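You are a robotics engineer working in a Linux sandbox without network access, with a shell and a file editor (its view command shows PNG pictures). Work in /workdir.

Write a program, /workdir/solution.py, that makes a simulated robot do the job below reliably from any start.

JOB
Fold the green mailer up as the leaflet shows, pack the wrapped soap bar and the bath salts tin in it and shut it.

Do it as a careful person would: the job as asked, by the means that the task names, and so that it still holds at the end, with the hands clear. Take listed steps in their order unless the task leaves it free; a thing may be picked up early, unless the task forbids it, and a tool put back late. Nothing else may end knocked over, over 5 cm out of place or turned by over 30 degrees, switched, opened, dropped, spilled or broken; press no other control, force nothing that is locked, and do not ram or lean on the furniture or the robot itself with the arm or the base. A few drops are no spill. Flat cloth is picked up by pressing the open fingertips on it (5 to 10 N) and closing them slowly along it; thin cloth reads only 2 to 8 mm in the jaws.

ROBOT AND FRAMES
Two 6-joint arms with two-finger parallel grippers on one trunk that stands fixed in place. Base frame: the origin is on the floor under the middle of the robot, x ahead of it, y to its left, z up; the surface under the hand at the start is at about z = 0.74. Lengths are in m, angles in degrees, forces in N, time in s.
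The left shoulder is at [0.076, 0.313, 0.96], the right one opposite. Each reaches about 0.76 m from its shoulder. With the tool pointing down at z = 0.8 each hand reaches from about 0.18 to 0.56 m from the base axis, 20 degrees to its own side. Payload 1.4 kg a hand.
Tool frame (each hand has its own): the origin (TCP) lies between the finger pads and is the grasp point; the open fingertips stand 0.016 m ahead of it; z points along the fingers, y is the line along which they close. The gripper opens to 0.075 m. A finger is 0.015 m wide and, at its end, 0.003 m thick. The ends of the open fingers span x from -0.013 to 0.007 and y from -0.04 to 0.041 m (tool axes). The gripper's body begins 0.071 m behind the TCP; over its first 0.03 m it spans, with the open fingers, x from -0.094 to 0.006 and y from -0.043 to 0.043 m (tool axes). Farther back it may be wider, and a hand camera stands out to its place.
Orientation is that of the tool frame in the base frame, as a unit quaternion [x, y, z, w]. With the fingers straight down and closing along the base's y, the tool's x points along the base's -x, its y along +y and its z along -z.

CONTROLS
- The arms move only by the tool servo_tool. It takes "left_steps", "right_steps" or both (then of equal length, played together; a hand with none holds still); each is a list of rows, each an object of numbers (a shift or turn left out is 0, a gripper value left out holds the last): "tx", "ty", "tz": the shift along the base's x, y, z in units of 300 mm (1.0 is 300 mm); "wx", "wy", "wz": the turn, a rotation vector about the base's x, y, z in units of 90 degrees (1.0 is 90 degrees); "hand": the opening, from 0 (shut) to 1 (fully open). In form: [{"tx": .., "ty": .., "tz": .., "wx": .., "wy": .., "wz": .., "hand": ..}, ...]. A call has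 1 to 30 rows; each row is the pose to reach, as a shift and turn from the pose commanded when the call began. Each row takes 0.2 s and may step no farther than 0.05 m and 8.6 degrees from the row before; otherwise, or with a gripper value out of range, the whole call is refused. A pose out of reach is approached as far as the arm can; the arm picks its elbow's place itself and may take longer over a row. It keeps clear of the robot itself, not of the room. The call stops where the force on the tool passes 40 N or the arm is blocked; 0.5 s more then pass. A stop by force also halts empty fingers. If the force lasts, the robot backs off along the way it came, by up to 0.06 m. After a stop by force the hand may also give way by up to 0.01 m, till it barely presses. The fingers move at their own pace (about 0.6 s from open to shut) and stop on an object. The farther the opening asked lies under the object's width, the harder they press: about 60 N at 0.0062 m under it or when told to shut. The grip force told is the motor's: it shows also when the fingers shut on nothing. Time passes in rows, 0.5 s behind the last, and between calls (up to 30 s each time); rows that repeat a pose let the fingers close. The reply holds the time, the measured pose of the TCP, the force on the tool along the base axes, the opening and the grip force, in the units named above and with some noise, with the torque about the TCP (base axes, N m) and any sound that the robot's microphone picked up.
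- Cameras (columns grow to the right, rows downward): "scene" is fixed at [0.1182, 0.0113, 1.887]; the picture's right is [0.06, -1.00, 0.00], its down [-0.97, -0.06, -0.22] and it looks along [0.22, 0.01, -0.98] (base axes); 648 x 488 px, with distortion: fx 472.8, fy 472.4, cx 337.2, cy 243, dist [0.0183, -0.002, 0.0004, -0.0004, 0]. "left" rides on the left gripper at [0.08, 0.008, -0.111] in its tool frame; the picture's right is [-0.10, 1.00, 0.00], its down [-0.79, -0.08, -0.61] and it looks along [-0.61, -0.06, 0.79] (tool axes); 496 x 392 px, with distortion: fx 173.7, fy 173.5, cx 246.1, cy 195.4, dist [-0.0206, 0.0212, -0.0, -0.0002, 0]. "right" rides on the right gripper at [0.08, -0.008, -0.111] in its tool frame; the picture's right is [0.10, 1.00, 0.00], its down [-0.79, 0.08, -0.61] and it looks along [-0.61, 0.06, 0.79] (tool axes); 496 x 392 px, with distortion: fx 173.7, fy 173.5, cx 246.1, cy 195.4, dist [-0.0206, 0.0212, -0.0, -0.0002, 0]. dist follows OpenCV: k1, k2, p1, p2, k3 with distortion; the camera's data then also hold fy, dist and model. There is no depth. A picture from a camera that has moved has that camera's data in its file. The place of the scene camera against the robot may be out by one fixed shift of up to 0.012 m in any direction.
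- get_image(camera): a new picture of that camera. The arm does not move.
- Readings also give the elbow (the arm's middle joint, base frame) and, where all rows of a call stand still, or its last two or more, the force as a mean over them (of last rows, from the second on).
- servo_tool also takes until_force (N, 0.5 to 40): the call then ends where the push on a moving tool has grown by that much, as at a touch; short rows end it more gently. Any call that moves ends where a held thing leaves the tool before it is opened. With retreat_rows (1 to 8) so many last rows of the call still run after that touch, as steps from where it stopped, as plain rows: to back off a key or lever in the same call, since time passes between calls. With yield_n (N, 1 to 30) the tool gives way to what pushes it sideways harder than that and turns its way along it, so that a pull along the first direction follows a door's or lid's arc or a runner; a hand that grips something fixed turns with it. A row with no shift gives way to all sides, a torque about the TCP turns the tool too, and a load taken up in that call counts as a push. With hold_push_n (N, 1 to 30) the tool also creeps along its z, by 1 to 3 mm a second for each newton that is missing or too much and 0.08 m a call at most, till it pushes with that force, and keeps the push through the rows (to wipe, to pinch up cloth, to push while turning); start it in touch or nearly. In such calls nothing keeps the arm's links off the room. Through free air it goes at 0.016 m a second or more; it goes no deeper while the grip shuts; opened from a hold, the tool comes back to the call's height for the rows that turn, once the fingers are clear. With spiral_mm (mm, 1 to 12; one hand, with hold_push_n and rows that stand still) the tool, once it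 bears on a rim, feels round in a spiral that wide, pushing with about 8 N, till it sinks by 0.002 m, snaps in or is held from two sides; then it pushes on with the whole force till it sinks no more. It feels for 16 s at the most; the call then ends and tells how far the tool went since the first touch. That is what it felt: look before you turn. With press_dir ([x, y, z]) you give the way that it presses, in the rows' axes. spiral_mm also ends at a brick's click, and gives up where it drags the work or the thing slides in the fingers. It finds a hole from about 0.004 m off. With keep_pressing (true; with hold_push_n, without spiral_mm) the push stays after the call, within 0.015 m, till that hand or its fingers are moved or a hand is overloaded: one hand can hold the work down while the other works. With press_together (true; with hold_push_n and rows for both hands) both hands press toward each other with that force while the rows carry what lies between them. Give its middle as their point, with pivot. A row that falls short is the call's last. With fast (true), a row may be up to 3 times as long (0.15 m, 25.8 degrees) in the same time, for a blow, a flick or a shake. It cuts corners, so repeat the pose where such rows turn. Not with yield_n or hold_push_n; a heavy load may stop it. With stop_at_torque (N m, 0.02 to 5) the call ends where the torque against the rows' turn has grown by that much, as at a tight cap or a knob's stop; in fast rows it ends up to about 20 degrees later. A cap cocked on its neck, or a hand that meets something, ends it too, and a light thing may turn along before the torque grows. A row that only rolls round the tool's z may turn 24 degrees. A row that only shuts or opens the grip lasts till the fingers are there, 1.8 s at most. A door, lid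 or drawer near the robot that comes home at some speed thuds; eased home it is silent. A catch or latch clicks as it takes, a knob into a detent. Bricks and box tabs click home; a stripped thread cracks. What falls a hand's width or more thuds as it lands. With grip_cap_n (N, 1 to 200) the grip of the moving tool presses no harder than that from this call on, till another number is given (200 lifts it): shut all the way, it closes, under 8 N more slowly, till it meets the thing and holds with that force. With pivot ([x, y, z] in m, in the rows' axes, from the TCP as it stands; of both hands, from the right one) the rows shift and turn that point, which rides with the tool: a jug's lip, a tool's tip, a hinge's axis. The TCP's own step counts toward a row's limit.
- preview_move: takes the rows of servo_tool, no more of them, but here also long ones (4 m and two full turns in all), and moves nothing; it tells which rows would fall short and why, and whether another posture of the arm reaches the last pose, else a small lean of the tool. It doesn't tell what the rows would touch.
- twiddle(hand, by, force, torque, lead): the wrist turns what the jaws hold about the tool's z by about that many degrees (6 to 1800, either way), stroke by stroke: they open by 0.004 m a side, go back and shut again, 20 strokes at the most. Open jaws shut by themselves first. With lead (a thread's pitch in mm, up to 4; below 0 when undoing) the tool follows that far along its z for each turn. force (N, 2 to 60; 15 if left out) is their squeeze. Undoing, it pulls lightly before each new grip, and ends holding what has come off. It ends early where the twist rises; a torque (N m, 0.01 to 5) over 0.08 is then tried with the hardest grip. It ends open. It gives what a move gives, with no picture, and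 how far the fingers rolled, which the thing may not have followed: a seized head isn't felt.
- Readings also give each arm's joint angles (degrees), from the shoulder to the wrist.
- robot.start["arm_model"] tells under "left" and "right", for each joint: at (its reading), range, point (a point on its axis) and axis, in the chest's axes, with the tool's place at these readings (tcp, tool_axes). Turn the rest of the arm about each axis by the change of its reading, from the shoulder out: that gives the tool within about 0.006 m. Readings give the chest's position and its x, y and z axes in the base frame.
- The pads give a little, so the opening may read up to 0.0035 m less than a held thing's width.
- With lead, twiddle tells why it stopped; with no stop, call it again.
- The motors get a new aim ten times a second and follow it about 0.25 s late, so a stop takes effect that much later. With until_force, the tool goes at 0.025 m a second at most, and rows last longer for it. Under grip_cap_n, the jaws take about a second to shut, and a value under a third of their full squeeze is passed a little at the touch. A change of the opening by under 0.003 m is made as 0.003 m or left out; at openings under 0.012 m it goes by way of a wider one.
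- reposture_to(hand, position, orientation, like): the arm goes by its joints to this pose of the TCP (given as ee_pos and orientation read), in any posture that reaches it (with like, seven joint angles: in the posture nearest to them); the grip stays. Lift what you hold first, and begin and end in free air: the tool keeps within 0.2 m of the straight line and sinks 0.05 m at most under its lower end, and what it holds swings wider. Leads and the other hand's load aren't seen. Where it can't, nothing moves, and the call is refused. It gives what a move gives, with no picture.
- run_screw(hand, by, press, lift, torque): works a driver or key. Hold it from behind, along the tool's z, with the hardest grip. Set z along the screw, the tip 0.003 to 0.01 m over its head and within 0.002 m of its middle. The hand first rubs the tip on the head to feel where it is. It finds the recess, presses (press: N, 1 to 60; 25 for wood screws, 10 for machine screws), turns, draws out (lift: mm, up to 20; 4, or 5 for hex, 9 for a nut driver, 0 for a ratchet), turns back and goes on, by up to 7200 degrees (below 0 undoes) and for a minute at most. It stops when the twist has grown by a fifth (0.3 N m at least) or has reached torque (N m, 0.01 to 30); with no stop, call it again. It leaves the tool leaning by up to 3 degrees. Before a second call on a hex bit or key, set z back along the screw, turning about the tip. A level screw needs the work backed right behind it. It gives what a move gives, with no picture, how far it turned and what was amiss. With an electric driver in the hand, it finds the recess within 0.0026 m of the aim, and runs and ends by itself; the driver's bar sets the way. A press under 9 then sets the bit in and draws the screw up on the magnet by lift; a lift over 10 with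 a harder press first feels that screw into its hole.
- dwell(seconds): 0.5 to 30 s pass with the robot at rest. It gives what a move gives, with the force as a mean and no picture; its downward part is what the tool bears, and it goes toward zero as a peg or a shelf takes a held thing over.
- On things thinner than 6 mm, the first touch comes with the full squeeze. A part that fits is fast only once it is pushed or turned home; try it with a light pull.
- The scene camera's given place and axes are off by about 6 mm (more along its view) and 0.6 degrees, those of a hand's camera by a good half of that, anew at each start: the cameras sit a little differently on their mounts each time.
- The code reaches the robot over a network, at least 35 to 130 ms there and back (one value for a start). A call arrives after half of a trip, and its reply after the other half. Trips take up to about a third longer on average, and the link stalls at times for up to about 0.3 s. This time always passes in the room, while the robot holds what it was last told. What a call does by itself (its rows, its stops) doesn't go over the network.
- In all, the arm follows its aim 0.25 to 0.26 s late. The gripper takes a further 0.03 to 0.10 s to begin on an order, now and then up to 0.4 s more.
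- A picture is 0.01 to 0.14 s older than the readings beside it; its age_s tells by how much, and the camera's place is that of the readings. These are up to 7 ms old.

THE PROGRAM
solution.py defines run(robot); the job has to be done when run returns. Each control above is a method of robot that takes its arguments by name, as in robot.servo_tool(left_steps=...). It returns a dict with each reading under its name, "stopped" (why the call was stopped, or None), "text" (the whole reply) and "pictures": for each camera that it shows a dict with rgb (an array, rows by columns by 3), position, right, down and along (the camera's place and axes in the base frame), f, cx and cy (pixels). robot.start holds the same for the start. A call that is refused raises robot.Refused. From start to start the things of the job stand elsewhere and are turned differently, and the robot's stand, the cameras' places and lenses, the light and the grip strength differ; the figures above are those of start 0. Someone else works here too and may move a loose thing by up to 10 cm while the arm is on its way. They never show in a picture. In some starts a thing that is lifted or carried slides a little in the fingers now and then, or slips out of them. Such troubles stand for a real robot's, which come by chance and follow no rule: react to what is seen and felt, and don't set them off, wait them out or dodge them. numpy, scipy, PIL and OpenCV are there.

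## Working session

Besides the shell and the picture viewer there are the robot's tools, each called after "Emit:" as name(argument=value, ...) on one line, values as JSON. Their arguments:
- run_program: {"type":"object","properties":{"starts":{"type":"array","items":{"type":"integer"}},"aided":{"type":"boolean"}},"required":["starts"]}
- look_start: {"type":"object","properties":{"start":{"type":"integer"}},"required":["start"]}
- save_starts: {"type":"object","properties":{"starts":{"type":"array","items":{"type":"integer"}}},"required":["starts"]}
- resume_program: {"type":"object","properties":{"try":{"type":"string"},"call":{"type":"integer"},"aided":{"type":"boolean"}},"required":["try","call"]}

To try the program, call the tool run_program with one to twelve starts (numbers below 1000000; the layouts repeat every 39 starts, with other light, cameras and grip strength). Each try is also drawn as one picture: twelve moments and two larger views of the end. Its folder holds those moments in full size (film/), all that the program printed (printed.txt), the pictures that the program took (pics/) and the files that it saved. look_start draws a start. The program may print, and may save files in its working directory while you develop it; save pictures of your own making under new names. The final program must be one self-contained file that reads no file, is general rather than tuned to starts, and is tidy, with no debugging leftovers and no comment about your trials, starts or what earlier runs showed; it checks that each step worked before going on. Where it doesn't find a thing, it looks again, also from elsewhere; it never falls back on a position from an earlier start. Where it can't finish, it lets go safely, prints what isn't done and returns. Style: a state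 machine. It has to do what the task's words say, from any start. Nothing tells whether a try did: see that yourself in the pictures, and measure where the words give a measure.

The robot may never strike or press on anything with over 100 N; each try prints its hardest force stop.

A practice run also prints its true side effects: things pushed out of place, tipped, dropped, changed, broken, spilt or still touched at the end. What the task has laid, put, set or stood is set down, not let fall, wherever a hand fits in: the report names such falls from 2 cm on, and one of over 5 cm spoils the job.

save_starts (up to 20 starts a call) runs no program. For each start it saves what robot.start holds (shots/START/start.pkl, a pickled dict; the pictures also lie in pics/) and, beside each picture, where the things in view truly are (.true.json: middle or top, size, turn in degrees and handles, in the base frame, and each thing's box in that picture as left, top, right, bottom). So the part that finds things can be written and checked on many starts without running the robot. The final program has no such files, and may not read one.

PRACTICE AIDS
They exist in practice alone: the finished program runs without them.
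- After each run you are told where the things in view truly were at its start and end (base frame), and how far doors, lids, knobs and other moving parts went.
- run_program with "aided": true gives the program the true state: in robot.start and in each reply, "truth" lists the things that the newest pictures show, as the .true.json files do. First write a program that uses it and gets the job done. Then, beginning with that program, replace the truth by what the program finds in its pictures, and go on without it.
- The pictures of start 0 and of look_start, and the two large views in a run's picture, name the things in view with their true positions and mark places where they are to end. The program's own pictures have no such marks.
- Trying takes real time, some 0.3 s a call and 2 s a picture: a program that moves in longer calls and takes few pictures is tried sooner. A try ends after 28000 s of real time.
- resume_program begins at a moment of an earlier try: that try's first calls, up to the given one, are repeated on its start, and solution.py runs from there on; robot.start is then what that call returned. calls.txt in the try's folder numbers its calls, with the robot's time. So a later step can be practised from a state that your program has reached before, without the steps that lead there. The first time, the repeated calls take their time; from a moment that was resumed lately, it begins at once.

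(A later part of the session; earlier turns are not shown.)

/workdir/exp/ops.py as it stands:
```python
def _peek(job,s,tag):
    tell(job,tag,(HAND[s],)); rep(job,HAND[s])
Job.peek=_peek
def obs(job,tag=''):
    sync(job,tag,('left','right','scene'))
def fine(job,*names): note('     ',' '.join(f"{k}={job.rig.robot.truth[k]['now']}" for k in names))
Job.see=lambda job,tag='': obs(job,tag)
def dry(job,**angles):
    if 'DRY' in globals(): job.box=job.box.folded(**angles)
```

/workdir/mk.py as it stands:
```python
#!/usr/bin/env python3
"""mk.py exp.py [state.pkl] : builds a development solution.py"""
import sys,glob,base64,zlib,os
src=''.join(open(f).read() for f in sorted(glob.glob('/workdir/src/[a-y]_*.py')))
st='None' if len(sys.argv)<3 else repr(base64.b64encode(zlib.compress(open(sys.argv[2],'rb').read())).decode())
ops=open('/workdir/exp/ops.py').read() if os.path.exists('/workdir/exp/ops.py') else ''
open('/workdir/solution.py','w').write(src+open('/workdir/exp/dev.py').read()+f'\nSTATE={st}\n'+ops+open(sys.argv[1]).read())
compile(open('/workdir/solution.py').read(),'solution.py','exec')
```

View /workdir/tmp/m.png

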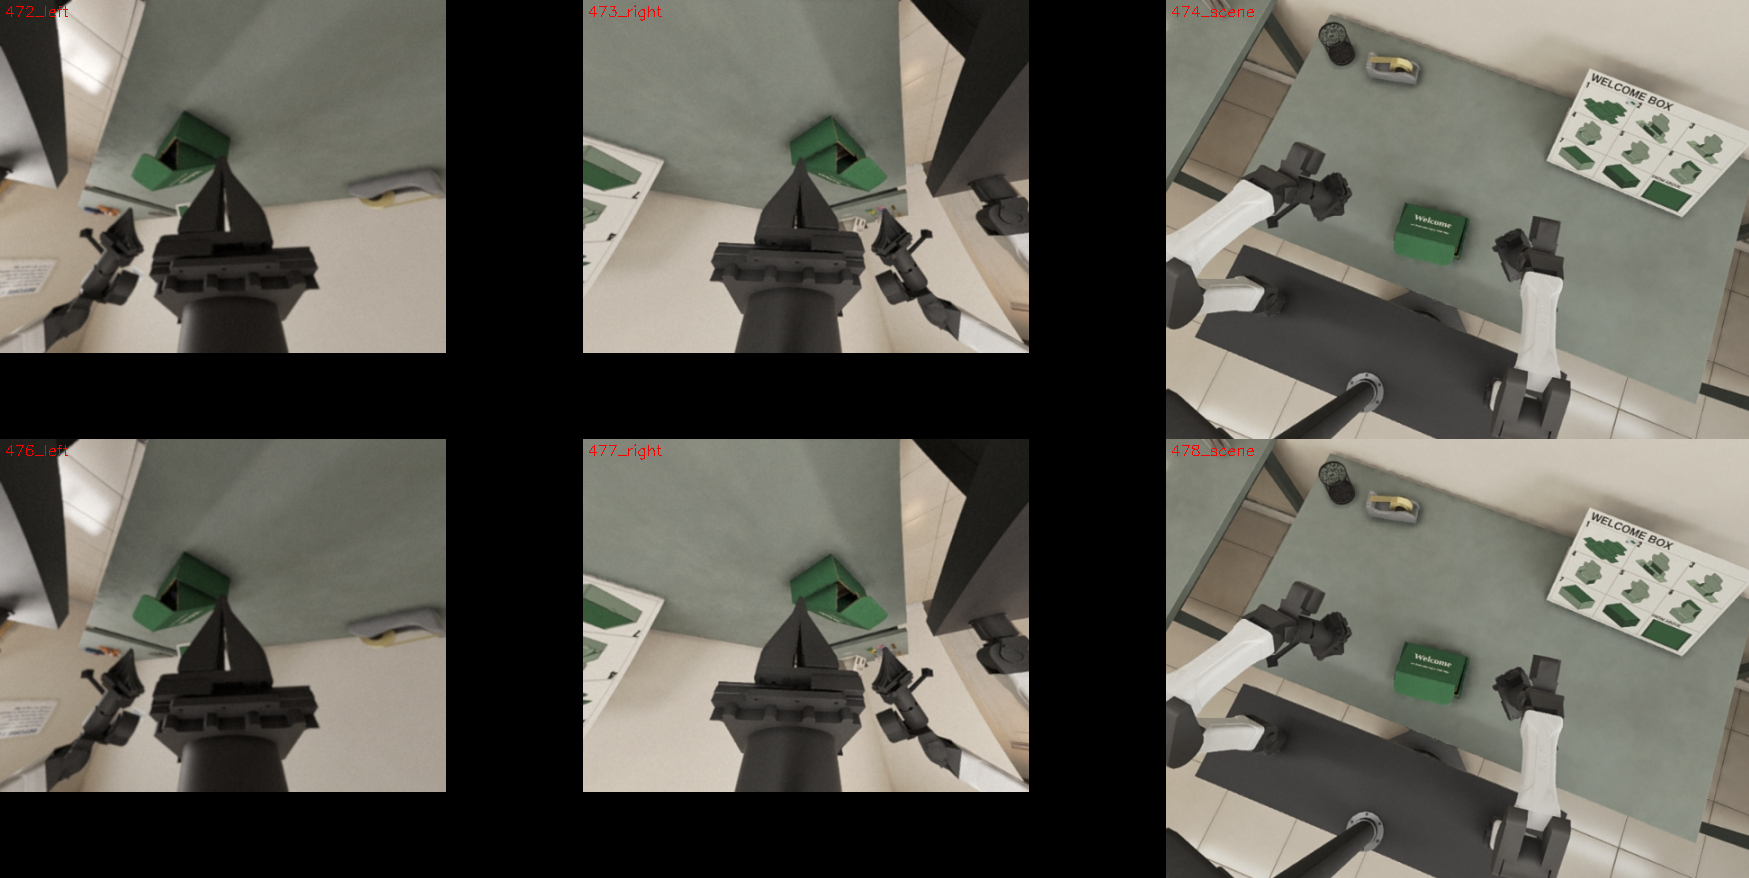

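```bash
cd /workdir && wc -l src/*.py exp/dev.py exp/ops.py mk.py && cat src/a_geo.py src/b_cam.py src/c_arm.py
```

```text
  106 src/a_geo.py
   53 src/b_cam.py
  113 src/c_arm.py
  143 src/d_rig.py
  103 src/e_model.py
  153 src/f_see.py
   65 src/g_job.py
   94 src/h_fold.py
  112 src/i_walls.py
  109 src/j_lid.py
   76 exp/dev.py
    9 exp/ops.py
    8 mk.py
 1144 total
import numpy as np
import cv2
from scipy.optimize import least_squares
from scipy.spatial.transform import Rotation

TABLE = 0.740                 # height of the table top
CARD = 0.002                  # thickness of the board
SIDES = ('left', 'right')
UP = np.array([0.0, 0.0, 1.0])
DOWN = np.diag([-1.0, 1.0, -1.0])      # fingers straight down, camera toward the robot


class Trouble(Exception):
    """A step did not work."""


# ---------------------------------------------------------------- geometry

def vec(*a):
    return np.array(a, float)


def mm(*a):
    return np.array(a, float) / 1000


def unit(v):
    return np.asarray(v, float) / (np.linalg.norm(v) + 1e-12)


def skew(a):
    return np.array([[0, -a[2], a[1]], [a[2], 0, -a[0]], [-a[1], a[0], 0]], float)


def spin(w):
    """Rotation matrix of a rotation vector."""
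    return cv2.Rodrigues(np.asarray(w, float))[0]


def rotvec(R):
    return Rotation.from_matrix(R).as_rotvec()


def turn(axis, degrees):
    return spin(unit(axis) * np.radians(degrees))


def rx(degrees):
    return turn((1, 0, 0), degrees)


def ry(degrees):
    return turn((0, 1, 0), degrees)


def rz(degrees):
    return turn((0, 0, 1), degrees)


def wrap(degrees):
    return (degrees + 180) % 360 - 180


def heading(v):
    return np.degrees(np.arctan2(v[1], v[0]))


def aim(z, x):
    """The tool's axes with the fingers along z and the camera side toward x."""
    z = unit(z)
    x = unit(np.asarray(x, float) - z * np.dot(x, z))
    return np.column_stack([x, np.cross(z, x), z])


class Pose:
    """A rigid transform; pose @ pose chains them, pose(points) maps points."""

    def __init__(self, t=(0, 0, 0), R=None):
        self.t = np.array(t, float)
        self.R = np.eye(3) if R is None else R

    def __matmul__(self, other):
        return Pose(self.R @ other.t + self.t, self.R @ other.R)

    def __call__(self, points):
        return points @ self.R.T + self.t

    def inverse(self):
        return Pose(-self.R.T @ self.t, self.R.T)

    def nudged(self, x):
        """Shifted by x[:3] and turned about its origin by x[3:], in the outer axes."""
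        return Pose(self.t + x[:3], spin(x[3:]) @ self.R)

    def minus(self, other):
        return np.r_[self.t - other.t, rotvec(self.R @ other.R.T)]


def sin(degrees):
    return np.sin(np.radians(degrees))


def cos(degrees):
    return np.cos(np.radians(degrees))


# ---------------------------------------------------------------- pictures

class View:
    """A picture with its lens and its camera's pose."""

    def __init__(self, picture, name):
        self.name = name
        self.rgb = picture['rgb']
        self.h, self.w = self.rgb.shape[:2]
        axes = np.column_stack([picture['right'], picture['down'], picture['along']])
        self.told = Pose(picture['position'], Rotation.from_matrix(axes).as_matrix())
        self.pose = self.told
        self.f = vec(picture['f'], picture.get('fy', picture['f']))
        self.c = vec(picture['cx'], picture['cy'])
        self.k = np.array(picture.get('dist', np.zeros(5)), float)
        self.colour = self.rgb.astype(np.float32)
        soft = cv2.GaussianBlur(self.colour, (0, 0), 0.7)
        self.soft = soft
        self.green = (soft[..., 1] - (soft[..., 0] + soft[..., 2]) / 2) / (soft.sum(-1) + 30)

    def lens(self, P):
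        z = np.maximum(P[..., 2], 1e-3)
        x, y = np.clip(P[..., 0] / z, -2.2, 2.2), np.clip(P[..., 1] / z, -2.2, 2.2)
        r2, k = x * x + y * y, self.k
        g = 1 + r2 * (k[0] + r2 * (k[1] + r2 * k[4]))
        u = x * g + 2 * k[2] * x * y + k[3] * (r2 + 2 * x * x)
        v = y * g + k[2] * (r2 + 2 * y * y) + 2 * k[3] * x * y
        return np.stack([u, v], -1) * self.f + self.c

    def project(self, points, pose=None):
        pose = pose or self.pose
        return self.lens((points - pose.t) @ pose.R)

    def inside(self, uv, border=0):
        return (uv >= border).all(-1) & (uv <= vec(self.w, self.h) - 1 - border).all(-1)

    def rays(self, uv):
        K = np.array([[self.f[0], 0, self.c[0]], [0, self.f[1], self.c[1]], [0, 0, 1]])
        flat = cv2.undistortPointsIter(np.asarray(uv, float).reshape(-1, 1, 2), K, self.k, None, None,
                                       (cv2.TERM_CRITERIA_COUNT, 20, 0)).reshape(-1, 2)
        return np.column_stack([flat, np.ones(len(flat))]) @ self.pose.R.T

    def on_level(self, uv, z):
        rays = self.rays(uv)
        return self.pose.t + rays * ((z - self.pose.t[2]) / rays[:, 2])[:, None]


def sample(image, uv):
    """The image's values at an array of places of shape (rows, columns, 2)."""
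    uv = uv.astype(np.float32)
    return cv2.remap(image, uv[..., 0], uv[..., 1], cv2.INTER_LINEAR, borderMode=cv2.BORDER_REPLICATE)


# ---------------------------------------------------------------- the arms

JOINTS = [0, 1, 3, 4, 5, 6]                       # the joints that exist, of the seven that are read
STIFFNESS = vec(80, 80, 80, 10, 10, 10)           # N m per radian
PLAY = np.radians([0.15, 0.04, 0.0, 0.05, 0.15, 0.13])
TIP = Pose(mm(0, 0, 16))                          # the end of the fingers, from the TCP
OPENING = 0.075
BODY_FRONT, BODY_TOP = 0.172, 0.852               # the robot's own platform, which the hands keep clear of
HAND_BALLS = np.array([mm(0, 0, 0, 6), mm(80, 0, -127, 24), mm(-10, 40, -90, 8), mm(-10, -40, -90, 8),
                       mm(-90, 40, -90, 8), mm(-90, -40, -90, 8), mm(-44, 0, -150, 38), mm(-44, 0, -250, 38)])
FINGERS = np.array([mm(x, side * np.interp(z, (0, 20, 40, 55), (2.5, 8, 15, 24)), -z)       # their skin, when shut
                    for z in range(0, 56, 2) for side in (-1, 1)
                    for x in np.linspace(np.interp(z, (0, 20, 40, 55), (-7, -26, -47, -72)), 6, 12)])


class Arm:
    """One arm's kinematics, and the difference between where it is read to be and where it is."""

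    def __init__(self, name, start):
        model, chest = start['arm_model'][name], np.array(start['chest position'])
        self.name = name
        self.side = 1 if name == 'left' else -1
        self.at = np.radians(model['at'])[JOINTS]
        self.range = np.radians(model['range'])[JOINTS]
        self.points = np.array(model['point'])[JOINTS] + chest
        self.axes = np.array([unit(a) for a in np.array(model['axis'])[JOINTS]])
        self.cross = [skew(a) for a in self.axes]
        self.cross2 = [K @ K for K in self.cross]
        self.tcp = Pose(np.array(model['tcp']) + chest,
                        Rotation.from_matrix(np.transpose(model['tool_axes'])).as_matrix())
        self.ordered = self.reading(start)
        self.q = self.solve(self.ordered, self.at)[0]
        self.told_mount = self.ordered.inverse() @ View(start['pictures'][name], name).told
        self.lag = np.zeros(6)
        self.opening = start[name + '_width']
        self.errors = np.zeros(16)                # joint zeros, camera mount, sag
        self.tip_in_camera = self.told_mount.inverse() @ TIP

    def reading(self, reply):
        return Pose(reply[self.name + '_ee_pos'], Rotation.from_quat(reply[self.name + '_orientation']).as_matrix())

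    def chain(self, q):
        """The TCP's pose, and each joint's point and axis."""
        R, t, points, axes = np.eye(3), np.zeros(3), np.zeros((6, 3)), np.zeros((6, 3))
        sines, cosines = np.sin(q - self.at), np.cos(q - self.at)
        for i in range(6):
            points[i], axes[i] = R @ self.points[i] + t, R @ self.axes[i]
            R = R @ (np.eye(3) + sines[i] * self.cross[i] + (1 - cosines[i]) * self.cross2[i])
            t = points[i] - R @ self.points[i]
        return Pose(t, R) @ self.tcp, points, axes

    def solve(self, goal, q):
        """Joint angles near q that put the TCP at the goal, and by how far they miss it."""
        q = q.copy()
        for _ in range(50):
            pose, points, axes = self.chain(q)
            miss = np.r_[goal.t - pose.t, 0.2 * cv2.Rodrigues(goal.R @ pose.R.T)[0].ravel()]
            if np.linalg.norm(miss) < 2e-5:
                break
            J = np.vstack([np.cross(axes, pose.t - points).T, 0.2 * axes.T])
            step = np.linalg.solve(J.T @ J + 1e-6 * np.eye(6), J.T @ miss)
            q += step * min(1, 0.3 / np.abs(step).max())
            q = np.clip(q, self.range[:, 0] - 0.5, self.range[:, 1] + 0.5)
            q[2] = max(q[2], 0.0)
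        return q, np.linalg.norm(miss)

    def weight(self, q):
        """The share of a full load that gravity puts on each joint."""
        pose, points, axes = self.chain(q)
        centres = np.array([(points[1] + points[2]) / 2, (points[2] + points[3]) / 2, points[4], pose(mm(-45, 0, -100))])
        masses = vec(1.5, 1.0, 0.7, 0.6)
        torque = [axes[j] @ np.cross(masses[k:] @ (centres[k:] - points[j]), -9.8 * UP)
                  for j, k in enumerate((0, 0, 1, 2, 3, 3))]
        return np.array(torque) / vec(1, 6, 4, 1, 1, 1)

    def slack(self, q, errors):
        """True joint angles less those that are read."""
        return errors[:6] + self.weight(q) * np.r_[0, np.radians([0.15, 0.8, 0.4, 0.8]) + errors[12:], 0]

    def mount(self, errors):
        return self.told_mount.nudged(errors[6:12])

    def camera_pose(self, q, lag, errors=None):
        errors = self.errors if errors is None else errors
        return self.chain(q + self.slack(q, errors) - PLAY * lag)[0] @ self.mount(errors)

    def tip_pose(self, q=None):
        """Where the fingertips truly are."""
        return self.camera_pose(self.q if q is None else q, self.lag) @ self.tip_in_camera

    def angles_for(self, tip, q):
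        """The readings at which the fingertips truly stand at this pose, and the room left to the joints' ends."""
        goal = tip @ (self.mount(self.errors) @ self.tip_in_camera).inverse()
        true, miss = self.solve(goal, q + self.errors[:6])
        q = true - self.slack(true, self.errors)
        room = np.degrees(np.minimum(q - self.range[:, 0], self.range[:, 1] - q).min())
        balls = tip(HAND_BALLS[:, :3]) - HAND_BALLS[:, 3:]
        clear = np.maximum(balls[:, 0] - BODY_FRONT, balls[:, 2] - BODY_TOP).min()
        return q, (min(room, clear * 1000) if miss < 1e-3 else -90.0)

    def order_for(self, q, lag):
        """The order that leaves the joints at q, when each comes there in the sense of lag."""
        load = self.weight(q)
        friction = vec(0.30, 0.27, 0.0, 0.48, 0.58, 0.58) + vec(0, 0.58, 0.63, 0.25, 0.9, 0) * np.abs(load)
        droop = vec(0, 0.06, 0.04, 0.3, 1.1, 0) * load
        return q + np.radians(friction * lag - droop)

    def give(self, q, force):
        """The joint orders beyond the arm's place that make the fingertips push with this force."""
        pose, points, axes = self.chain(q)
        return np.cross(axes, pose(TIP.t) - points) @ force / STIFFNESS
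```

```bash
cd /workdir && cat src/d_rig.py src/e_model.py
```

```text
# ---------------------------------------------------------------- moving

class Key:
    """A pose of the fingertips on a path, with the opening (m) and the push (N) to have there."""

    def __init__(self, t, R, grip=None, push=(0, 0, 0), wait=0, speed=None):
        self.pose = Pose(t, R)
        self.grip, self.push, self.wait, self.speed = grip, np.array(push, float), wait, speed


class Rig:
    """Both arms, moved by the true place of their fingertips, and the cameras."""

    def __init__(self, robot):
        self.robot = robot
        self.reply = robot.start
        self.arms = {name: Arm(name, robot.start) for name in SIDES}
        self.keys = {name: self.here(name) for name in SIDES}
        self.scene_pose = View(robot.start['pictures']['scene'], 'scene').told
        self.clicks = 0

    def tip(self, name):
        return self.arms[name].tip_pose()

    def here(self, name):
        pose = self.tip(name)
        return Key(pose.t, pose.R)

    def width(self, name):
        return self.reply[name + '_width']

    def look(self, name):
        view = View(self.robot.get_image(camera=name)['pictures'][name], name)
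        if name == 'scene':
            view.pose = self.scene_pose
        else:
            arm = self.arms[name]
            view.q, view.lag = arm.solve(view.told @ arm.told_mount.inverse(), arm.q)[0], arm.lag.copy()
            view.pose = arm.camera_pose(view.q, view.lag)
        return view

    def rows(self, paths, speed):
        """The paths cut into rows of 0.2 s: for each hand a list of (pose, grip, push)."""
        rows = {name: [] for name in paths}
        last = {name: self.keys[name] for name in paths}
        for i in range(max(len(path) for path in paths.values())):
            keys = {name: path[min(i, len(path) - 1)] for name, path in paths.items()}
            steps = {name: keys[name].pose.minus(last[name].pose) for name in paths}
            pace = 0.2 * min(key.speed or speed for key in keys.values())
            count = max(max(np.linalg.norm(s[:3]) / pace, np.linalg.norm(s[3:]) / min(0.12, 8 * pace))
                        for s in steps.values())
            count, wait = max(1, int(np.ceil(count))), max(key.wait for key in keys.values())
            for name, key in keys.items():
                for k in [*range(1, count + 1), *[count] * wait]:
                    share = k / count
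                    rows[name].append((last[name].pose.nudged(steps[name] * share), key.grip,
                                       last[name].push + (key.push - last[name].push) * share))
            last = keys
        return rows

    def room(self, name, keys, q=None):
        """The least room (degrees) that the joints have to their ends at these keys."""
        arm, least = self.arms[name], 90.0
        q = arm.q if q is None else q
        for key in keys:
            q, room = arm.angles_for(key.pose, q)
            least = min(least, room)
        return least

    def orders(self, name, rows):
        """TCP orders for these rows, with the joints' friction and the push allowed for."""
        arm = self.arms[name]
        q, lag, orders = arm.q, arm.lag.copy(), []
        for pose, grip, push in rows:
            new, room = arm.angles_for(pose, q)
            if room < 1.5:
                raise Trouble(f'the {name} hand cannot reach {np.round(pose.t, 3)}')
            moving = np.abs(new - q) > 3e-4
            lag = np.where(moving, np.sign(new - q), lag)
            q = np.where(moving, new, q)
            orders.append((arm.chain(arm.order_for(new, lag) + arm.give(new, push))[0], grip))
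        arm.lag = lag
        return orders

    def move(self, speed=0.15, settle=1, squeeze=None, **paths):
        """Takes the hands through their keys together; squeeze (N) caps their grip from now on."""
        paths = {name: path if isinstance(path, list) else [path] for name, path in paths.items()}
        rows = self.rows(paths, speed)
        orders = {name: self.orders(name, r + r[-1:] * settle) for name, r in rows.items()}
        for name, path in paths.items():
            self.keys[name] = path[-1]
        self.send(orders, {'grip_cap_n': squeeze} if squeeze else {})

    def trim(self, name, ways=np.eye(3), tolerance=0.0015, most=0.012):
        """Orders the hand beyond its last key, along these directions, till the fingertips have got there."""
        key, extra = self.keys[name], np.zeros(3)
        for _ in range(3):
            miss = (ways @ (key.pose.t - self.tip(name).t)) @ ways
            if np.linalg.norm(miss) < tolerance:
                break
            extra += 0.8 * miss
            extra *= min(1, most / np.linalg.norm(extra))
            self.move(**{name: Key(key.pose.t + extra, key.pose.R, push=key.push)})

    def wait(self, seconds):
        self.take(self.robot.dwell(seconds=seconds))

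    def send(self, orders, options):
        split = {name: [] for name in orders}
        last = {name: self.arms[name].ordered for name in orders}
        for row in zip(*orders.values()):
            steps = [pose.minus(last[name]) for name, (pose, _) in zip(orders, row)]
            count = int(max(max(np.linalg.norm(s[:3]) / 0.048, np.linalg.norm(s[3:]) / 0.145) for s in steps)) + 1
            for name, step, (pose, grip) in zip(orders, steps, row):
                split[name] += [(last[name].nudged(step * k / count), grip) for k in range(1, count + 1)]
                last[name] = pose
        total = len(next(iter(split.values())))
        for first in range(0, total, 30):
            call = dict(options)
            for name, rows in split.items():
                arm, steps = self.arms[name], []
                for pose, grip in rows[first:first + 30]:
                    step = pose.minus(arm.ordered) / np.repeat([0.3, np.pi / 2], 3)
                    steps.append(dict(zip(('tx', 'ty', 'tz', 'wx', 'wy', 'wz'), map(float, step))))
                    if grip is not None:
                        steps[-1]['hand'] = float(np.clip(grip / OPENING, 0, 1))
                call[name + '_steps'] = steps
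                arm.ordered = pose
            self.take(self.robot.servo_tool(**call))
            short = 'out of reach' in self.reply['text']
            if self.reply['stopped'] or short:
                for name in split:
                    self.arms[name].ordered = self.arms[name].reading(self.reply)
                    self.keys[name] = self.here(name)
                raise Trouble(f"a move was stopped: {self.reply['stopped'] or 'out of reach'}")

    def take(self, reply):
        self.reply = reply
        self.clicks += reply['text'].lower().count('click')
        for arm in self.arms.values():
            arm.q = arm.solve(arm.reading(reply), np.radians(reply[arm.name + '_joint angles'])[JOINTS])[0]


# ---------------------------------------------------------------- the mailer's shape

def _panels():
    """The flat blank in mm, x to the right and y toward the lid.

    For each panel: the panel it hangs on, a point of its crease, the crease's axis, its outline.
    """
    ear = [(88.4, 58.5), (137, 58.5), (139.5, 61), (139.5, 101), (115, 114.5), (88.4, 116.5)]
    notch = [(-10.5, -117.6), (-7.4, -110.2), (0, -107.1), (7.4, -110.2), (10.5, -117.6)]
    corner = [(77.7, 227.3), (77.7, 263), (76, 271.5), (71.2, 279), (64, 283.8), (55.5, 285.5)]
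    panels = {
        'base': (None, None, None, [(-90.8, -56), (90.8, -56), (90.8, 56), (-90.8, 56)]),
        'front': ('base', (0, -56), (-1, 0), [(-88.4, -56), (-88.4, -117.6), *notch, (88.4, -117.6), (88.4, -56)]),
        'back': ('base', (0, 56), (1, 0), [(-88.4, 56), (88.4, 56), (88.4, 118), (-88.4, 118)]),
        'lid': ('back', (0, 118), (1, 0), [(-82.6, 118), (82.6, 118), (82.6, 227.3), (-82.6, 227.3)]),
        'tuck': ('lid', (0, 227.3), (1, 0), corner + [(-x, y) for x, y in corner[::-1]])}
    for side, s in (('R', 1), ('L', -1)):
        for name, parent, x, outline in (
                ('outer', 'base', 90.8, [(90.8, -56), (152.8, -56), (152.8, 56), (90.8, 56)]),
                ('top', 'outer' + side, 152.8, [(152.8, -53.6), (157.6, -53.6), (157.6, 53.6), (152.8, 53.6)]),
                ('inner', 'top' + side, 157.6, [(157.6, -53.6), (217, -50.5), (217, 50.5), (157.6, 53.6)]),
                ('earF', 'front', 88.4, [(x, -y) for x, y in ear[::-1]]),
                ('earB', 'back', 88.4, ear),
                ('wing', 'lid', 82.6, [(82.6, 122), (95, 124), (110, 134), (124, 150), (135.5, 167), (135.5, 204),
                                       (82.6, 223.5)])):
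            panels[name + side] = (parent, (s * x, 0), (0, -s), [(s * a, b) for a, b in outline[::s]])
    return panels


PANELS = _panels()
NAMES = list(PANELS)
OUTLINE = {name: np.array([mm(x, y, 0) for x, y in panel[3]]) for name, panel in PANELS.items()}


def _along(outline, step):
    """Points along an outline, and its direction at each."""
    points, ways = [], []
    for a, b in zip(outline, np.roll(outline, -1, 0)):
        count = max(1, int(np.linalg.norm(b - a) / step))
        points += [a + (b - a) * (k + 0.5) / count for k in range(count)]
        ways += [unit(b - a)] * count
    return np.array(points), np.array(ways)


_RIMS = [_along(OUTLINE[name], 0.005) for name in NAMES]
RIM, RIM_WAY = (np.vstack(part) for part in zip(*_RIMS))
RIM_PANEL = np.concatenate([np.full(len(points), i) for i, (points, _) in enumerate(_RIMS)])
FINE_OUTLINE = {name: np.array([a + (b - a) * k / 4 for a, b in zip(Q, np.roll(Q, -1, 0)) for k in range(4)])
                for name, Q in OUTLINE.items()}


class Mailer:
    """The mailer's pose and the angle of each crease, in degrees from flat."""

    def __init__(self, pose, angles=None):
        self.pose = pose
        self.angles = {name: 0.0 for name in NAMES[1:]} | (angles or {})
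        self.panels = {'base': pose}
        for name, (parent, point, axis, _) in list(PANELS.items())[1:]:
            R, point = turn((*axis, 0), self.angles[name]), mm(*point, 0)
            self.panels[name] = self.panels[parent] @ Pose(point - R @ point, R)

    @staticmethod
    def lying(x, y, yaw, angles=None):
        return Mailer(Pose((x, y, TABLE + CARD / 2), rz(yaw)), angles)

    @property
    def yaw(self):
        return heading(self.pose.R[:, 0])

    def folded(self, **angles):
        return Mailer(self.pose, self.angles | angles)

    def at(self, x, y, z=0.0, panel='base'):
        """The place of a point given in mm in a panel's flat coordinates."""
        return self.panels[panel](mm(x, y, z))

    def way(self, x, y, z=0.0, panel='base'):
        return self.panels[panel].R @ vec(x, y, z)

    def pierced(self, panel, points):
        """How far (mm) these points reach through a panel from its outer face."""
        local = self.panels[panel].inverse()(points)
        hull = cv2.convexHull(OUTLINE[panel][:, :2].astype(np.float32))[:, 0]
        edge, to = np.roll(hull, -1, 0) - hull, local[:, None, :2] - hull
        within = (edge[:, 0] * to[..., 1] >= edge[:, 1] * to[..., 0]).all(1)
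        return 1000 * (local[within, 2].max(initial=0) + CARD / 2)

    def rim(self, chosen=slice(None)):
        R = np.array([self.panels[name].R for name in NAMES])[RIM_PANEL[chosen]]
        t = np.array([self.panels[name].t for name in NAMES])[RIM_PANEL[chosen]]
        return np.einsum('nij,nj->ni', R, RIM[chosen]) + t, np.einsum('nij,nj->ni', R, RIM_WAY[chosen])

    def silhouette(self, view, names=NAMES):
        mask = np.zeros((view.h, view.w), np.uint8)
        for name in names:
            points = (view.pose.inverse() @ self.panels[name])(FINE_OUTLINE[name])
            points = points[points[:, 2] > 0.01]
            if len(points) > 2:
                cv2.fillPoly(mask, [np.round(view.lens(points) * 16).astype(np.int32)], 1, shift=4)
        return mask
```

```bash
cd /workdir && cat src/f_see.py src/g_job.py
```

```text
# ---------------------------------------------------------------- seeing the mailer

GREEN, NOT_GREEN = 0.10, 0.07          # greenness of the board at least, and of the room at most


def outline_matches(view, mailer, reach):
    """Finds the green outline within reach pixels of where the model has it.

    Gives the rim points that were found, their places in the picture and the outward normals there.
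    """
    points, ways = mailer.rim()
    uv = view.project(points)
    along = view.project(points + ways * 1e-3) - uv
    normals = along[:, ::-1] * vec(1, -1) / (np.linalg.norm(along, axis=1)[:, None] + 1e-9)
    mask = mailer.silhouette(view).astype(np.float32)
    outer, inner = sample(mask, np.stack([uv + 3 * normals, uv - 3 * normals]))
    normals[outer > inner] *= -1
    seen = np.flatnonzero((np.abs(outer - inner) > 0.9) & view.inside(uv, 4))
    if not len(seen):
        return seen, uv[seen], normals[seen]
    uv, normals = uv[seen], normals[seen]
    s, k = np.arange(-reach - 3, reach + 3.01, 0.5), 6
    line = uv[:, None] + normals[:, None] * s[None, :, None]
    green, colour = sample(view.green, line), sample(view.colour, line)
    edge = (green[:, :-2 * k] > GREEN) & (green[:, 2 * k:] < NOT_GREEN) & \
        (colour[:, 2 * k:, 1] > 0.8 * colour[:, :-2 * k, 1])
    score = edge * (green[:, k - 2:-k - 2] - green[:, k + 2:-k + 2]) * np.exp(-0.5 * (s[k:-k] / reach) ** 2)
    best, rows = score.argmax(1), np.arange(len(seen))
    found = score[rows, best] > 0.02
    window = colour[rows[:, None], best[:, None] + np.arange(2 * k + 1)]
    step = window[:, 0] - window[:, -1]
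    share = np.einsum('nkc,nc->nk', window - window[:, -1:], step) / ((step * step).sum(1)[:, None] + 1e-6)
    offset = s[best] + (np.clip(share, -0.2, 1.2).sum(1) - 0.5) * 0.5
    return seen[found], (uv + normals * offset[:, None])[found], normals[found]


def search_blank(views):
    """The flat blank's place on the table, from its green shape, and how well that fits (1 is perfect)."""
    cell, x0, y0, size = 0.005, -0.15, -0.7, 280
    X, Y = np.meshgrid(x0 + cell * np.arange(size), y0 + cell * np.arange(size), indexing='ij')
    grid = np.stack([X, Y, np.full_like(X, TABLE)], -1)
    votes, counts = np.zeros((2, size, size), np.float32)
    for view in views:
        uv = view.project(grid)
        green, light = sample(view.green, uv), sample(view.soft[..., 1], uv)
        known = view.inside(uv) & ((green > GREEN) | (light > 0.6 * np.median(view.soft[..., 1])))
        votes += known * np.where(green > GREEN, 1.0, -0.6)
        counts += known
    evidence = (votes / np.maximum(counts, 1)).astype(np.float32)
    best, half = (-1.0,), 68
    for yaw in range(-180, 180, 4):
        shape = np.zeros((2 * half + 1,) * 2, np.float32)
        for outline in OUTLINE.values():
            cells = (outline @ rz(yaw).T)[:, 1::-1] / cell + half
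            cv2.fillPoly(shape, [np.round(cells * 16).astype(np.int32)], 1, shift=4)
        pattern = 2 * shape - cv2.dilate(shape, np.ones((9, 9)))
        score = cv2.matchTemplate(evidence, pattern, cv2.TM_CCORR) / shape.sum()
        i, j = np.unravel_index(score.argmax(), score.shape)
        best = max(best, (float(score[i, j]), x0 + (i + half) * cell, y0 + (j + half) * cell, yaw))
    return Mailer.lying(*best[1:]), best[0]


def locate_camera(view, mailer, reaches=(24, 16, 10, 5, 3, 3)):
    """Fits the view's pose to the mailer.  Gives the weight matrix of that fit, or None for a poor one."""
    prior, x = view.pose, np.zeros(6)
    for reach in reaches:
        chosen, uv, normals = outline_matches(view, mailer, reach)
        points = mailer.rim(chosen)[0]

        def misfit(x):
            return np.r_[((view.project(points, prior.nudged(x)) - uv) * normals).sum(1), x / np.repeat([0.02, 0.1], 3)]

        fit = least_squares(misfit, x, loss='cauchy', f_scale=reach / 5, x_scale=0.01, max_nfev=15)
        x = fit.x
        view.pose = prior.nudged(x)
    if (np.abs(fit.fun[:-6]) < 0.8).sum() < 90:
        view.pose = prior
        return None
    return fit.jac.T @ fit.jac


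FINGER_MARK = mm(6.3, 0, 15.2)          # midway between the two places where the fingers look 3 mm thick


def fingertips(views, mount):
    """Where the middle between the open fingertips lies in the camera's axes, or None if they are not made out."""
    step = 0.25
    Y, Z = np.meshgrid(np.arange(-60, 60, step), np.arange(36, -4, -step))
    uv = views[0].lens(mount.inverse()(np.stack([np.full_like(Y, 6.0), Y, Z], -1) / 1000))
    found = []
    for view in views:
        light, rays = sample(view.colour[..., 1], uv), []
        for side in (-1, 1):
            columns = np.abs(Y[0] - side * 39) < 17
            patch, y = light[:, columns], Y[0, columns]
            around = np.r_[patch[:120, :12].ravel(), patch[:120, -12:].ravel(), patch[:20].ravel()]
            ground, finger = np.median(around), np.percentile(patch[-50:], 15)
            dark = (ground - patch) / max(ground - finger, 1)
            dark = dark * cv2.dilate((dark > 0.5).astype(np.uint8), np.ones((21, 21)))
            widths = dark.sum(1) * step
            thin = np.flatnonzero(widths[:-10] < 3.0)
            if len(thin) and around.std() < 0.25 * (ground - finger):
                row = thin.max()
                band = dark[row:row + 8].sum(0)
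                z = np.interp(3.0, widths[row:row + 2], Z[row:row + 2, 0])
                ray = mm(6, band @ y / (band.sum() + 1e-9), z) - mount.t
                rays.append(ray / ray[2])
        if len(rays) == 2:
            found.append(mount.R.T @ (rays[0] + rays[1]) / 2 * 0.078 / (rays[1][1] - rays[0][1]))
    return np.median(found, axis=0) if len(found) > 1 else None


def calibrate(rig, blank, views):
    """Fits both arms' errors and the blank's place to hand pictures of the flat blank.  Gives the blank."""
    marks = {name: fingertips([v for v in views if v.name == name], rig.arms[name].told_mount) for name in SIDES}
    spread = np.r_[np.radians([1.2, 1.0, 1.0, 1.5, 1.5, 1.5]), [0.004] * 3, np.radians([0.5] * 3), np.radians([0.3] * 4)]
    floor = np.diag(np.r_[[0.0006] * 3, np.radians([0.15] * 3)] ** 2)
    shots = []
    for view in views:
        weight = locate_camera(view, blank)
        if weight is not None:
            whiten = np.linalg.inv(np.linalg.cholesky(np.linalg.inv(weight) * 1.5 + floor))
            shots.append((view, blank.pose.inverse() @ view.pose, whiten))
    if min(sum(view.name == name for view, _, _ in shots) for name in SIDES) < 4:
        raise Trouble('too few good pictures of the blank')

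    def unpack(x):
        return blank.pose.nudged(np.r_[x[:2] * 0.03, 0, 0, 0, x[2] * 0.1]), \
            {'left': x[3:19] * spread, 'right': x[19:] * spread}

    def misfit(x):
        pose, errors = unpack(x)
        out = [x]
        for view, relative, whiten in shots:
            camera = rig.arms[view.name].camera_pose(view.q, view.lag, errors[view.name])
            out.append(whiten @ camera.minus(pose @ relative))
        for name, mark in marks.items():
            if mark is not None:
                out.append((rig.arms[name].mount(errors[name])(mark) - FINGER_MARK) / 0.0004)
        return np.concatenate(out)

    fit = least_squares(misfit, np.zeros(35), loss='soft_l1', f_scale=2.0, max_nfev=25)
    pose, errors = unpack(fit.x)
    for name, arm in rig.arms.items():
        arm.errors = errors[name]
        arm.tip_in_camera = arm.mount(arm.errors).inverse() @ TIP
        rig.keys[name] = rig.here(name)
    for view in views:
        view.pose = rig.arms[view.name].camera_pose(view.q, view.lag)
    note('calibrated', len(shots), 'rms', np.sqrt((fit.fun[35:] ** 2).mean()), marks, fit.x)
    return Mailer(pose)


# ---------------------------------------------------------------- the job

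HAND = {-1: 'left', 1: 'right'}
LETTER = {-1: 'L', 1: 'R'}
FRONT_PLAN = {10: (22, 6, 90, 40, -108), 45: (30, 16, 90, 40, -108), 90: (36, 25, 95, 42, -108),
              125: (42, 30, 105, 62, -106)}
FRONT_EAR_PLAN = {0: (20, 25, 90, 129, -72), 35: (25, 22, 90, 128, -80), 80: (50, 8, 80, 125, -92),
                  150: (38, -12, 80, 122, -76)}
BACK_EAR_PLAN = {0: (65, -5, 0, 126, 90), 80: (45, 30, 0, 128, 99), 150: (25, 53, 0, 128, 79)}
BACK_PLAN = {0: (72, 0, 0, 78, 90)}
CREASE = 0.8                  # a crease's stiffness, in N m per radian and metre
YIELD, SET = 15.0, 0.6        # a crease keeps about this share of what it is bent beyond this angle
CREASE_LENGTH = {name: np.ptp(OUTLINE[name] @ vec(*PANELS[name][2], 0)) for name in NAMES[1:]}


def steps(first, last, size):
    return np.linspace(first, last, max(1, int(np.ceil(abs(last - first) / size))) + 1)


def between(table, at):
    """The row of a table of rows by number, interpolated."""
    return [np.interp(at, list(table), column) for column in np.transpose(list(table.values()))]


def hand_axes(yaw, out=0.0, roll=0.0):
    """Fingers down with the camera on the side opposite the heading yaw; out tilts them toward that heading."""
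    return rz(yaw) @ ry(-out) @ rx(roll) @ DOWN


class Job:
    def __init__(self, robot):
        self.rig = Rig(robot)
        self.box = None

    def park_key(self, name, grip=None):
        side = self.rig.arms[name].side
        return Key((0.27, side * 0.36, 0.95), hand_axes(-side * 25), grip)

    def park(self, *names, grip=None):
        self.rig.move(speed=0.2, settle=1, **{name: self.park_key(name, grip) for name in names or SIDES})

    def survey(self):
        rig = self.rig
        self.park(grip=OPENING)
        views = [rig.look(name) for name in ('scene', *SIDES)]
        blank, score = search_blank(views)
        note('search', blank.pose.t, blank.yaw, score)
        shots = []
        for name in SIDES:
            side = rig.arms[name].side
            for x, y, z, yaw, out, roll in ((0.33, 0.10, 0.92, -20, 0, 0), (0.30, 0.02, 0.86, 10, 20, -15),
                                            (0.40, 0.02, 0.87, -50, 15, 15), (0.36, -0.03, 0.86, -90, 25, 0),
                                            (0.28, 0.04, 0.85, -100, -5, -15), (0.38, 0.12, 0.85, -110, 10, 25),
                                            (0.35, 0.14, 0.85, -45, -10, -10)):
                rig.move(speed=0.2, settle=2, **{name: Key((x, side * y, z), hand_axes(side * yaw, out, side * roll))})
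                shots.append(rig.look(name))
            self.park(name)
        self.box = calibrate(rig, blank, shots)
        scene = rig.look('scene')
        if locate_camera(scene, self.box, (16, 10, 5, 3, 3)) is not None:
            rig.scene_pose = scene.pose
        note('blank', self.box.pose.t, self.box.yaw, 'scene', scene.pose.minus(scene.told))
        return shots
```

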